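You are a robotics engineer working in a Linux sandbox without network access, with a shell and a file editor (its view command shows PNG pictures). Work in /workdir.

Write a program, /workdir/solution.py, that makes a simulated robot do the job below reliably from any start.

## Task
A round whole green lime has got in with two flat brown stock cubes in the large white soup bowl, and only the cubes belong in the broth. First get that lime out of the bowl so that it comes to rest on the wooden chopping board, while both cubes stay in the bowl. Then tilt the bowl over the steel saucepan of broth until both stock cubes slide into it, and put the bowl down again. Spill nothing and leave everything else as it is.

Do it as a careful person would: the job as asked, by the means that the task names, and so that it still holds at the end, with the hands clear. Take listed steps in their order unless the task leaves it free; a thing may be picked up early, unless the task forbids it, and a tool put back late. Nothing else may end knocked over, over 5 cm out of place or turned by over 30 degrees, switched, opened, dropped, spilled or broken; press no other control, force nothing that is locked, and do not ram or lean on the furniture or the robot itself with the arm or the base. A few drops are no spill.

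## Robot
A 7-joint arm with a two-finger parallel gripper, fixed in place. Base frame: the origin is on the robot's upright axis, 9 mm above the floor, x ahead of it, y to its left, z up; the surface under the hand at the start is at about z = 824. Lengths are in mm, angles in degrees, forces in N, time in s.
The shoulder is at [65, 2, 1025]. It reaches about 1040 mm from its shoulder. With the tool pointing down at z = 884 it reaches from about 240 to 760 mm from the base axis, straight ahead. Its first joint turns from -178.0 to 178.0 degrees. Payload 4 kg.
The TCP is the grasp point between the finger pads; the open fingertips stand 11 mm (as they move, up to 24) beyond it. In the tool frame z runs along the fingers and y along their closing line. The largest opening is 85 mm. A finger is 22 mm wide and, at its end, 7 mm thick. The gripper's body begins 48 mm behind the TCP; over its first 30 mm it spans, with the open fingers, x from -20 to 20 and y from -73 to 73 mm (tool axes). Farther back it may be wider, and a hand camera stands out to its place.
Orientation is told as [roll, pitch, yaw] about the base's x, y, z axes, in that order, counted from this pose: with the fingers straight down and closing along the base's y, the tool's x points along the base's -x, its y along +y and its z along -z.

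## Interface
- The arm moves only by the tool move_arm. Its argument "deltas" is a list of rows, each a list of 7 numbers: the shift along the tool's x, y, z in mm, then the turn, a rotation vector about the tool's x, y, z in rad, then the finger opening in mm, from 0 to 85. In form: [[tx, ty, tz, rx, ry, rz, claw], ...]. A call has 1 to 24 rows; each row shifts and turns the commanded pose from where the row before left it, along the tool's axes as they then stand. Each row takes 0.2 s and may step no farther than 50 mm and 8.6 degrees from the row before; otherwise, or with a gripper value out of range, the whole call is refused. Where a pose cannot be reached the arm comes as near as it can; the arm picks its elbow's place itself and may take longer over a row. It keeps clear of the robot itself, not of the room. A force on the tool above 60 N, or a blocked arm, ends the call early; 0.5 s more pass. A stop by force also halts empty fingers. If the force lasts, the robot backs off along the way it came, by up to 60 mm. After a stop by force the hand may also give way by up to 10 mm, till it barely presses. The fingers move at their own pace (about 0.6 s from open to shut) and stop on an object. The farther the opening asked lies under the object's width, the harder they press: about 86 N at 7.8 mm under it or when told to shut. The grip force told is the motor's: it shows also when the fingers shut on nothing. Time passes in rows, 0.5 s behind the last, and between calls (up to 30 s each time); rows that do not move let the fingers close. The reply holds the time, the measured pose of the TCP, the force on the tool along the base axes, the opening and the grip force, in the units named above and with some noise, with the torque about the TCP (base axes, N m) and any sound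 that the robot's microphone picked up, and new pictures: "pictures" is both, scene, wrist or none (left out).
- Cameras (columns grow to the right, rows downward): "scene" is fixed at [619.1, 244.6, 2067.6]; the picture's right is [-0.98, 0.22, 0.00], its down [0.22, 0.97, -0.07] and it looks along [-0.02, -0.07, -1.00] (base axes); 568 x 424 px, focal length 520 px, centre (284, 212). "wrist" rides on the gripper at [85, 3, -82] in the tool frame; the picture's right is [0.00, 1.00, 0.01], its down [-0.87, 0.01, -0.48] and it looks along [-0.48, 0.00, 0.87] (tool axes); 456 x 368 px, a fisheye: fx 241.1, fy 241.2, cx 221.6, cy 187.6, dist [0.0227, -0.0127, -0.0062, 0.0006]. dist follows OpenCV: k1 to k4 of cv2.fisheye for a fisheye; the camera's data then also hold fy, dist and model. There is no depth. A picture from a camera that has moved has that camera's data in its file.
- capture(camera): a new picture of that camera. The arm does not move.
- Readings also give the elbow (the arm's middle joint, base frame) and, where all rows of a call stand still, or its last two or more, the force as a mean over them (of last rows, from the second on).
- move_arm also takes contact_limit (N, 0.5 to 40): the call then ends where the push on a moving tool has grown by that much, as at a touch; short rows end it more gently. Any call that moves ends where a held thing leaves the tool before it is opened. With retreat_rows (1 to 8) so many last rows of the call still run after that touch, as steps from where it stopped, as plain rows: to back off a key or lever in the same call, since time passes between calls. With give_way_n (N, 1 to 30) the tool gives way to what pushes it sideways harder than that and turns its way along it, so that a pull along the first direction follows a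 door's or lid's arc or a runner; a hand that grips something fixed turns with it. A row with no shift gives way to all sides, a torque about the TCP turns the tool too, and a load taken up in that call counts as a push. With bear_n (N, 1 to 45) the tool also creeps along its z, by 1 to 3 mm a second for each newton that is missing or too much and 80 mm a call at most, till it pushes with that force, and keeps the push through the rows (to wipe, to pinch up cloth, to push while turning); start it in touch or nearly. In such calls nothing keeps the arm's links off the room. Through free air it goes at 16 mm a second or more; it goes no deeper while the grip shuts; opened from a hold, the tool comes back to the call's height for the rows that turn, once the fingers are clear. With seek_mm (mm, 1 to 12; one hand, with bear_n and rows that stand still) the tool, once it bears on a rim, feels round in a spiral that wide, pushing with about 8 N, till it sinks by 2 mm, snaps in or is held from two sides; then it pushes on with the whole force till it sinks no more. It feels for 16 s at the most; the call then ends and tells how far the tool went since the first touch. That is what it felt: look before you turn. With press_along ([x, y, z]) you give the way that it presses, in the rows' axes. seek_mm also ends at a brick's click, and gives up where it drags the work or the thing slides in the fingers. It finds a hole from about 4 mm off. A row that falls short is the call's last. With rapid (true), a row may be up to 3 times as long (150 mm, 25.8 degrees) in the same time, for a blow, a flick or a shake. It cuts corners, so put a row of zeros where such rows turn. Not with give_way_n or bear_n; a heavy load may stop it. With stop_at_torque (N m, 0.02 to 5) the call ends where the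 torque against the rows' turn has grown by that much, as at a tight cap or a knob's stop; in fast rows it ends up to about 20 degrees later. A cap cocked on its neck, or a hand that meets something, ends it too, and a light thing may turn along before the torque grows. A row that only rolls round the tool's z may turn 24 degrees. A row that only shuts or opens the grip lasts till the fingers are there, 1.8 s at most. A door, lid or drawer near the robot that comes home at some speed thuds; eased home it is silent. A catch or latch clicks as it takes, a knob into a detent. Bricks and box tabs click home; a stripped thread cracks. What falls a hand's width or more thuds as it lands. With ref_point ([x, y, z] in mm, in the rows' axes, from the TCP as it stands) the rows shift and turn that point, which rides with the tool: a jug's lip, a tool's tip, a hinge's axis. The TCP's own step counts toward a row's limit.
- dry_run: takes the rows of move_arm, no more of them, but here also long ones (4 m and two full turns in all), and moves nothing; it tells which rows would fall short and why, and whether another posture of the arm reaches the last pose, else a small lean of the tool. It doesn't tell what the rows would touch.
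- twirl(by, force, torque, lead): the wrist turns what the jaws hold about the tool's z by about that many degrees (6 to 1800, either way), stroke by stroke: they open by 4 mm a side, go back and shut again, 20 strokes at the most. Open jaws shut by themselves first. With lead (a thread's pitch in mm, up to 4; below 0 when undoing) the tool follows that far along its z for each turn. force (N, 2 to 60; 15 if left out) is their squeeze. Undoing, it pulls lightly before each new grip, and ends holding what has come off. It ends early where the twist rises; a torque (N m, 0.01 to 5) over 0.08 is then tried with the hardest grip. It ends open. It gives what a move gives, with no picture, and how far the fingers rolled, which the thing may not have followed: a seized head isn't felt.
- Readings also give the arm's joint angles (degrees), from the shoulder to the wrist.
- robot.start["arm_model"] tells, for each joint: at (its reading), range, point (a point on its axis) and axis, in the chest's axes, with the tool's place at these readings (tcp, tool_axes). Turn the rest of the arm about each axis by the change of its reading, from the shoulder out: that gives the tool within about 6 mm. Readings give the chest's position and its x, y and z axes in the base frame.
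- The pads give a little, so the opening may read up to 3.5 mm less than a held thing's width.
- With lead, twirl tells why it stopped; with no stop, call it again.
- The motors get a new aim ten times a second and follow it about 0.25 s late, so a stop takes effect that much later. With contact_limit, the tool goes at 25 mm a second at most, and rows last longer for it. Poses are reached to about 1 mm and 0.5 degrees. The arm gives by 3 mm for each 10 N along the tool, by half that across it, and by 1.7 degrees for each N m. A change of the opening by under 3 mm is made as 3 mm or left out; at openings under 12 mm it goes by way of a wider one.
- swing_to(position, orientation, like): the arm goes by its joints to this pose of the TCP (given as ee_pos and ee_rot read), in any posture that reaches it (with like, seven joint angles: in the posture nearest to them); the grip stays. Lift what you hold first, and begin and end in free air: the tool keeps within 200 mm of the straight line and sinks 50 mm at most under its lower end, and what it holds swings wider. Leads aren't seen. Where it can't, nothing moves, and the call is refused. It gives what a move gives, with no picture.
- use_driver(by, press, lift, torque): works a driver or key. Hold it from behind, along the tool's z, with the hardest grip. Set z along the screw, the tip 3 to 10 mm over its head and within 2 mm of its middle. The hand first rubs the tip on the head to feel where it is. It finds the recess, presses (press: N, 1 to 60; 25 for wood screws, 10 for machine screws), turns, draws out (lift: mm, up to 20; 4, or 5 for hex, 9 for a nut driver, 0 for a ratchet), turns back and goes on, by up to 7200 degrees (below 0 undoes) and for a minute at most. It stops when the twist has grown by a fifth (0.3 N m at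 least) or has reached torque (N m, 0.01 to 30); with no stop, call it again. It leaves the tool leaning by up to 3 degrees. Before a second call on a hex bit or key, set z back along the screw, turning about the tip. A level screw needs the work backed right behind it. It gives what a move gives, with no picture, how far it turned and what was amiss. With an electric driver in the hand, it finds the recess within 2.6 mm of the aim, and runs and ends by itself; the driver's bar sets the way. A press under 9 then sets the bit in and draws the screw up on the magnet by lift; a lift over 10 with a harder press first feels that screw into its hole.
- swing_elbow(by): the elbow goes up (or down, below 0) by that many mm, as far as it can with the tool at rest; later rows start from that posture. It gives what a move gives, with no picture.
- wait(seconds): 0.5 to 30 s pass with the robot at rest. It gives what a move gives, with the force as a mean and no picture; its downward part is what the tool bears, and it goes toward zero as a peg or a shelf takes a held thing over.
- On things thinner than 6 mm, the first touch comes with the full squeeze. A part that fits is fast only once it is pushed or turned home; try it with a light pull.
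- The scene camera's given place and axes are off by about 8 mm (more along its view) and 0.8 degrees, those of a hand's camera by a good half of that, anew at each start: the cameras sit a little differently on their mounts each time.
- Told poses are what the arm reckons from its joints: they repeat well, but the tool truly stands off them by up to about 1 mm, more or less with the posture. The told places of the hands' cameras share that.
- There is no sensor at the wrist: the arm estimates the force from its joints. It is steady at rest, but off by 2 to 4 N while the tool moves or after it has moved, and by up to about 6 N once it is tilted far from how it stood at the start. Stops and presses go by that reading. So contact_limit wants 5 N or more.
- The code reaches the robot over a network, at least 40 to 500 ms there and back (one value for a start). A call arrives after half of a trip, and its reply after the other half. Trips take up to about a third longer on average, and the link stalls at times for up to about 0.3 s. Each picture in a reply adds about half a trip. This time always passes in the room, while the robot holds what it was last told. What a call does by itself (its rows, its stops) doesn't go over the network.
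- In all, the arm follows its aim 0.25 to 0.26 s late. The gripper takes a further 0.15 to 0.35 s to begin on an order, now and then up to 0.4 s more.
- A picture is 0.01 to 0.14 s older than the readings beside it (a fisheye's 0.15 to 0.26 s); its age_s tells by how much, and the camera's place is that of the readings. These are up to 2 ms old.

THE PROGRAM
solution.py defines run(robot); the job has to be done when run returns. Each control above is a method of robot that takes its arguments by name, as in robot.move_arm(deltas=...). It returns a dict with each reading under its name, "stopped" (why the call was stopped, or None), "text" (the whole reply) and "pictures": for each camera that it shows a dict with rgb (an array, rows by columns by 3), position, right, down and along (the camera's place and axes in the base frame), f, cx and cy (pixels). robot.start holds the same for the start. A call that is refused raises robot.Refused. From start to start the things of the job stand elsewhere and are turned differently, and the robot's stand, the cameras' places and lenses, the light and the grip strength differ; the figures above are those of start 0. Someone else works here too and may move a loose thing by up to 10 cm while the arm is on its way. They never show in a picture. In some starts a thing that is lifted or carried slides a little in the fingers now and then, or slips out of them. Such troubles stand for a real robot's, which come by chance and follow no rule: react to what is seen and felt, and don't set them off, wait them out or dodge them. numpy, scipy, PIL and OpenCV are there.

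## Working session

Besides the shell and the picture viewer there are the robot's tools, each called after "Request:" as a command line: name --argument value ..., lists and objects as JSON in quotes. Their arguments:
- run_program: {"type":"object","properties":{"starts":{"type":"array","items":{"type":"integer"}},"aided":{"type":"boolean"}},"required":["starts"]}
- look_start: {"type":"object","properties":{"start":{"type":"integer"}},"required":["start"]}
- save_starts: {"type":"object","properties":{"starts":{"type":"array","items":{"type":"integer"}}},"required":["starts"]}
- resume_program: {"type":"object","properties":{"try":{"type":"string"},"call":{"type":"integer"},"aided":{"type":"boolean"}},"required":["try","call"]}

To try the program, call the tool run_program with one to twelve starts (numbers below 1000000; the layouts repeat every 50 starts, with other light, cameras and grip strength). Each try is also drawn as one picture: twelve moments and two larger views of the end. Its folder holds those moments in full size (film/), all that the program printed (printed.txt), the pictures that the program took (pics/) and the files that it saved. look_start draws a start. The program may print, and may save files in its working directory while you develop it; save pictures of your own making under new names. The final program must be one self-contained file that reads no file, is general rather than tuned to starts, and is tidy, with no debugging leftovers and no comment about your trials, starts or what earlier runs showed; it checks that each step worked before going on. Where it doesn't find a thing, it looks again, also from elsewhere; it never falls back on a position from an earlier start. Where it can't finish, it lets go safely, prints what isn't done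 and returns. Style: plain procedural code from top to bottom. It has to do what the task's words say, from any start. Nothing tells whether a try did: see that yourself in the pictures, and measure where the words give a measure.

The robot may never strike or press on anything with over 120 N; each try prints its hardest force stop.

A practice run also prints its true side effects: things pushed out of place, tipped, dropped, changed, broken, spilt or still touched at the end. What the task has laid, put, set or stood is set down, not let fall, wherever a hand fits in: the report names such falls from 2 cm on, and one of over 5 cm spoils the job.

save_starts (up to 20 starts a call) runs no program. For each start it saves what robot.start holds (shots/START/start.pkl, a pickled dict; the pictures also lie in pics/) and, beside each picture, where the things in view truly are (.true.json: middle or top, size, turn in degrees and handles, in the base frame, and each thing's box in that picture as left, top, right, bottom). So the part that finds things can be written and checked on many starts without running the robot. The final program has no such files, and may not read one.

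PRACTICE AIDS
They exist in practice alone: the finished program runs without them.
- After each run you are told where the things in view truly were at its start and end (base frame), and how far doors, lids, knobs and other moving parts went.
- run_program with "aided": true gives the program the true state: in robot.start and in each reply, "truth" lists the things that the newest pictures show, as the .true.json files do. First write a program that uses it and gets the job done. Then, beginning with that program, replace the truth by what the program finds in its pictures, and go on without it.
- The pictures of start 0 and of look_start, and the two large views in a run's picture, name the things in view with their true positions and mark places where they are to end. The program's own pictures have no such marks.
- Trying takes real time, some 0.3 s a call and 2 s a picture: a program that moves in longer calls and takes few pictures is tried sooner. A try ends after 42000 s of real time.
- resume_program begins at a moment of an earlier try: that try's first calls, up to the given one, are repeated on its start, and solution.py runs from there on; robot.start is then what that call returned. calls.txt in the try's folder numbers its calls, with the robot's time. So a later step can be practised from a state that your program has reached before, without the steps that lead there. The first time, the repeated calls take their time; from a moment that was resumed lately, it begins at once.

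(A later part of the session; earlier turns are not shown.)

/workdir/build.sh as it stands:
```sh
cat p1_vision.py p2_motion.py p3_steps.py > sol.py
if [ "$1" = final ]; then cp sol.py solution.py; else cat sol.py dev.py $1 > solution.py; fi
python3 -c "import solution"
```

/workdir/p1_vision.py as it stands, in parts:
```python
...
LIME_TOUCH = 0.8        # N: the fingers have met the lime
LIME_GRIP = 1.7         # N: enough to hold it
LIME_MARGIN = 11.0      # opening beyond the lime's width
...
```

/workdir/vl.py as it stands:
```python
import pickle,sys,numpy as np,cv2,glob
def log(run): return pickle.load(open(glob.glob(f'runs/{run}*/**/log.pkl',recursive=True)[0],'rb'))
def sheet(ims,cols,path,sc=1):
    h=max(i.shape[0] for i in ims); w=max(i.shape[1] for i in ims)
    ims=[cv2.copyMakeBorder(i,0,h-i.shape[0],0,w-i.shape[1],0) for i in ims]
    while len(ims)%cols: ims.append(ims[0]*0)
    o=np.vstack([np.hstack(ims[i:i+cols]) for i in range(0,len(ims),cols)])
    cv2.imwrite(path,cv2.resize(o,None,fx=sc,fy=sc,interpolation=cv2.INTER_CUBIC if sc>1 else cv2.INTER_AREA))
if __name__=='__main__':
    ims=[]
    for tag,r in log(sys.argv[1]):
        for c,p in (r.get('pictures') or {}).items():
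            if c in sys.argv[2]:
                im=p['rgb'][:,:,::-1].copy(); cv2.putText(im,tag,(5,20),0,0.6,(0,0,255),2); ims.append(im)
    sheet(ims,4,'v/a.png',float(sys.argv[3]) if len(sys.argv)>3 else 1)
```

View /workdir/v/a.png

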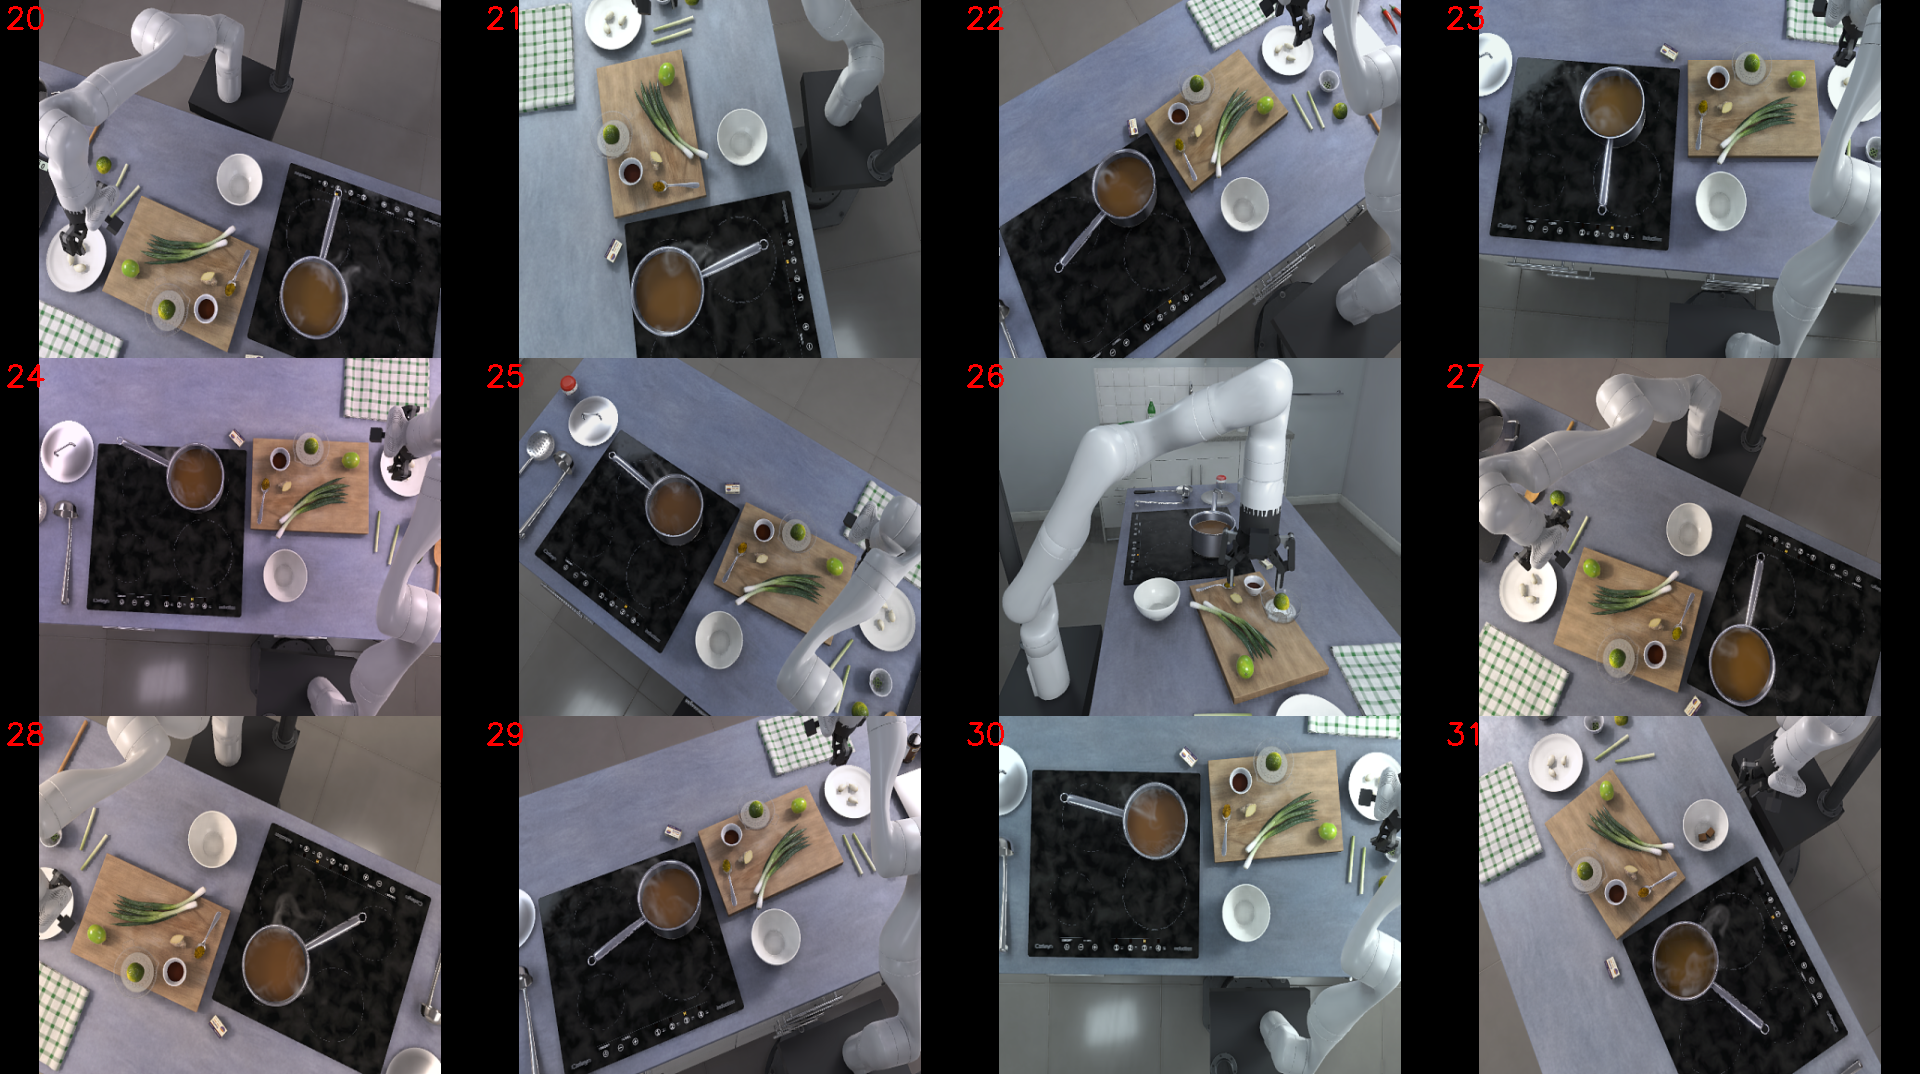

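```bash
cd /workdir && cat sq.py; python3 sq.py 039; python3 sq.py 034; python3 sq.py 035; grep -E 'spot_pan' runs/039*/trace.txt | awk 'NR%4==0'
```

```text
from vl import *
import os,re
for pre in sys.argv[1:]:
  for d in sorted(glob.glob(f'runs/{pre}*')):
    n=os.path.basename(d); L=pickle.load(open(d+'/log.pkl','rb'))
    tr=open(d+'/trace.txt').read()
    out=[];k=0
    for tag,r in L:
        T=[t for t in r.get('truth',[]) if t['name']=='lime']
        rel='(%.0f)'%(T[0]['centre'][2]-r['ee_pos'][2]) if T and 'ee_pos' in r else ''
        if 'squeeze' in tag:
            k+=1
            if k%2: out.append('%.1f/%.1f%s'%(r['width'],r['grip_force'],'!' if r['stopped'] else '')+(rel if r['grip_force']>1 else ''))
        elif 'carry_lime' in tag and 'width' in r: out.append('c%.1f/%.1f'%(r['width'],r['grip_force'])+rel+('!' if r['stopped'] else ''))
        elif 'grip_lime' in tag and not r.get('pictures'): out.append('[%.1f]'%(r['width']-11));k=0
    print(n,re.findall(r'measure_lime -> .*rad=([\d.]+)',tr),' '.join(out))
039_start103 ['20.59', '21.50', '21.34'] [41.0] 45.2/0.0 44.0/0.1 44.0/0.2 43.6/1.1(-14) 43.6/0.6 43.2/1.7(-14) 42.0/6.4(-14) c42.0/6.1(-15) c42.0/5.7(-14)
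039_start25 ['21.43', '22.71', '22.83'] [43.3] 46.4/0.1 46.0/0.0 45.2/0.4 45.6/0.5 45.2/1.9(-8) c45.2/2.0(-8) c45.2/2.1(-8)
039_start31 ['20.85', '22.04', '21.90'] [42.1] 45.2/0.0 45.2/0.1 44.4/0.0 44.4/0.0 43.5/1.7(-15) 43.5/1.1(-15) 43.5/3.9(-15) c43.5/3.3(-14)
034_start100 ['20.62', '22.07', '22.24'] [41.0] 45.2/0.0 44.5/0.2 43.9/0.0 43.6/1.7 43.6/0.8 43.2/3.5 c43.2/2.9 c43.2/3.1
034_start103 ['20.71', '21.25', '21.47'] [41.0] 45.2/0.0 44.0/0.0 44.0/0.0 43.2/0.2 43.6/0.8 42.8/2.1 c42.8/1.3 c42.8/1.7
034_start105 ['22.69', '23.85', '23.65'] [45.1] 49.2/0.1 48.3/0.1 48.3/0.1 47.1/0.6 47.7/0.2 47.1/1.6 46.8/1.5 46.8/2.4 c46.8/2.3 c46.8/2.6
034_start106 ['22.99', '23.86', '23.87'] [46.2] 49.1/0.0 49.1/0.0 48.4/0.0 48.4/0.1 47.3/0.0 47.3/0.0 46.8/1.8 c46.8/1.9
034_start110 ['22.99', '23.90', '23.85'] [46.2] 49.2/0.0 49.2/0.0 48.4/0.0 48.4/0.0 47.6/1.8 c47.6/1.8
034_start111 ['23.04', '23.62', '24.04'] [46.2] 49.9/0.0 49.1/0.0 48.1/0.1 48.1/0.1 48.1/0.3 47.6/1.6 47.6/1.2 47.6/3.4 c47.6/3.5 c47.6/3.4
034_start112 ['22.24', '23.04', '23.10'] [44.4] 48.4/0.1 47.2/0.6 47.2/0.0 46.4/0.1 46.4/0.1 45.2/0.7 45.2/0.3 44.9/0.8 44.5/4.0 c44.5/3.5
034_start113 ['21.55', '22.43', '22.71'] [43.0] 47.2/0.1 46.0/0.1 46.0/0.1 45.2/0.1 45.2/0.1 44.5/0.6 43.9/2.0 c43.9/1.8 c43.9/2.1
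034_start114 ['20.71', '21.38', '21.20'] [41.0] 45.2/0.0 44.0/0.1 44.4/0.1 43.2/0.1 43.2/0.1 42.8/1.4 42.8/0.6 42.8/2.4 c42.8/2.2
034_start115 ['20.81', '21.81', '21.83'] [42.1] 45.1/0.1 45.1/0.0 44.3/0.3 43.7/1.2 43.7/0.7 43.7/0.1 43.3/1.8 c43.3/2.7
034_start118 ['23.43', '24.35', '24.37'] [47.1] 49.9/0.1 50.4/0.1 49.2/0.1 49.2/0.1 48.5/0.5 48.5/0.2 47.5/1.8 c47.5/1.7 c47.5/1.3
034_start17 ['19.69', '20.72', '20.71'] [39.0] 43.2/0.1 42.4/0.0 42.4/0.0 41.6/0.9 41.6/0.4 41.3/2.4 c41.3/2.4 c41.3/2.1
035_start100 ['20.80', '21.48', '21.65'] [42.3] 45.2/0.1 45.2/0.0 43.9/0.2 43.9/0.1 43.6/1.6 43.6/1.3 43.6/3.4 c43.6/3.4
035_start113 ['21.42', '22.48', '22.47'] [43.0] 46.0/0.0 46.0/0.1 45.2/0.1 45.2/0.1 44.5/0.9 44.5/0.5 44.5/2.3 c44.5/1.9 c44.5/2.3
035_start155 ['22.35', '23.80', '23.52'] [45.0] 48.4/0.1 48.4/0.1 47.2/0.4 47.2/0.1 46.8/1.7 46.8/0.4 46.4/2.1 c46.4/2.2 c46.4/1.9
035_start160 ['22.97', '23.94', '24.12'] [46.2] 49.2/0.1 49.2/0.0 48.4/0.2 48.4/0.0 48.0/2.1 c48.0/1.7
035_start163 ['21.44', '22.79', '22.68'] [43.4] 46.4/0.0 46.4/0.2 45.2/0.1 45.2/0.0 44.8/0.7 44.8/0.7 44.4/2.2 c44.4/2.5 c44.4/3.1
035_start167 ['19.29', '20.56', '20.52'] [39.0] 42.0/0.0 41.6/1.2 41.6/0.4 41.2/1.5 41.6/1.5 41.2/2.9 c41.2/2.8 c41.2/2.6
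runs/039_start103/trace.txt:      spot_pan -> (0.53 [534.5 491.7 987.9  94.6])
runs/039_start25/trace.txt:      spot_pan -> (0.43 [519.7 544.7 976.5  95.6])
runs/039_start31/trace.txt:      spot_pan -> (0.54 [624.4 352.2 945.1  90.9])
```

```bash
cd /workdir && sed -i 's/^LIME_GRIP = 1.7  /LIME_GRIP = 1.35 /' p1_vision.py && sh build.sh final && grep -n "^LIME_" solution.py && awk 'length>120' solution.py; python3 - <<'E'
import ast,re
s=open('/workdir/solution.py').read(); t=ast.parse(s)
names=[n.name for n in t.body if isinstance(n,ast.FunctionDef)]+[n.targets[0].id for n in t.body if isinstance(n,ast.Assign)]
print('unused:',[n for n in names if len(re.findall(r'\b'+n+r'\b',s))<2])
E
md5sum solution.py
```

```text
19:LIME_RADIUS = 23.0
34:LIME_TOUCH = 0.8        # N: the fingers have met the lime
35:LIME_GRIP = 1.35        # N: enough to hold it
36:LIME_MARGIN = 11.0      # opening beyond the lime's width
37:LIME_ROOM = 30.0        # bare wood needed round the lime's place
unused: ['run']
b7a564321b8d9f9c5f8ad7175dfebb24  solution.py
```

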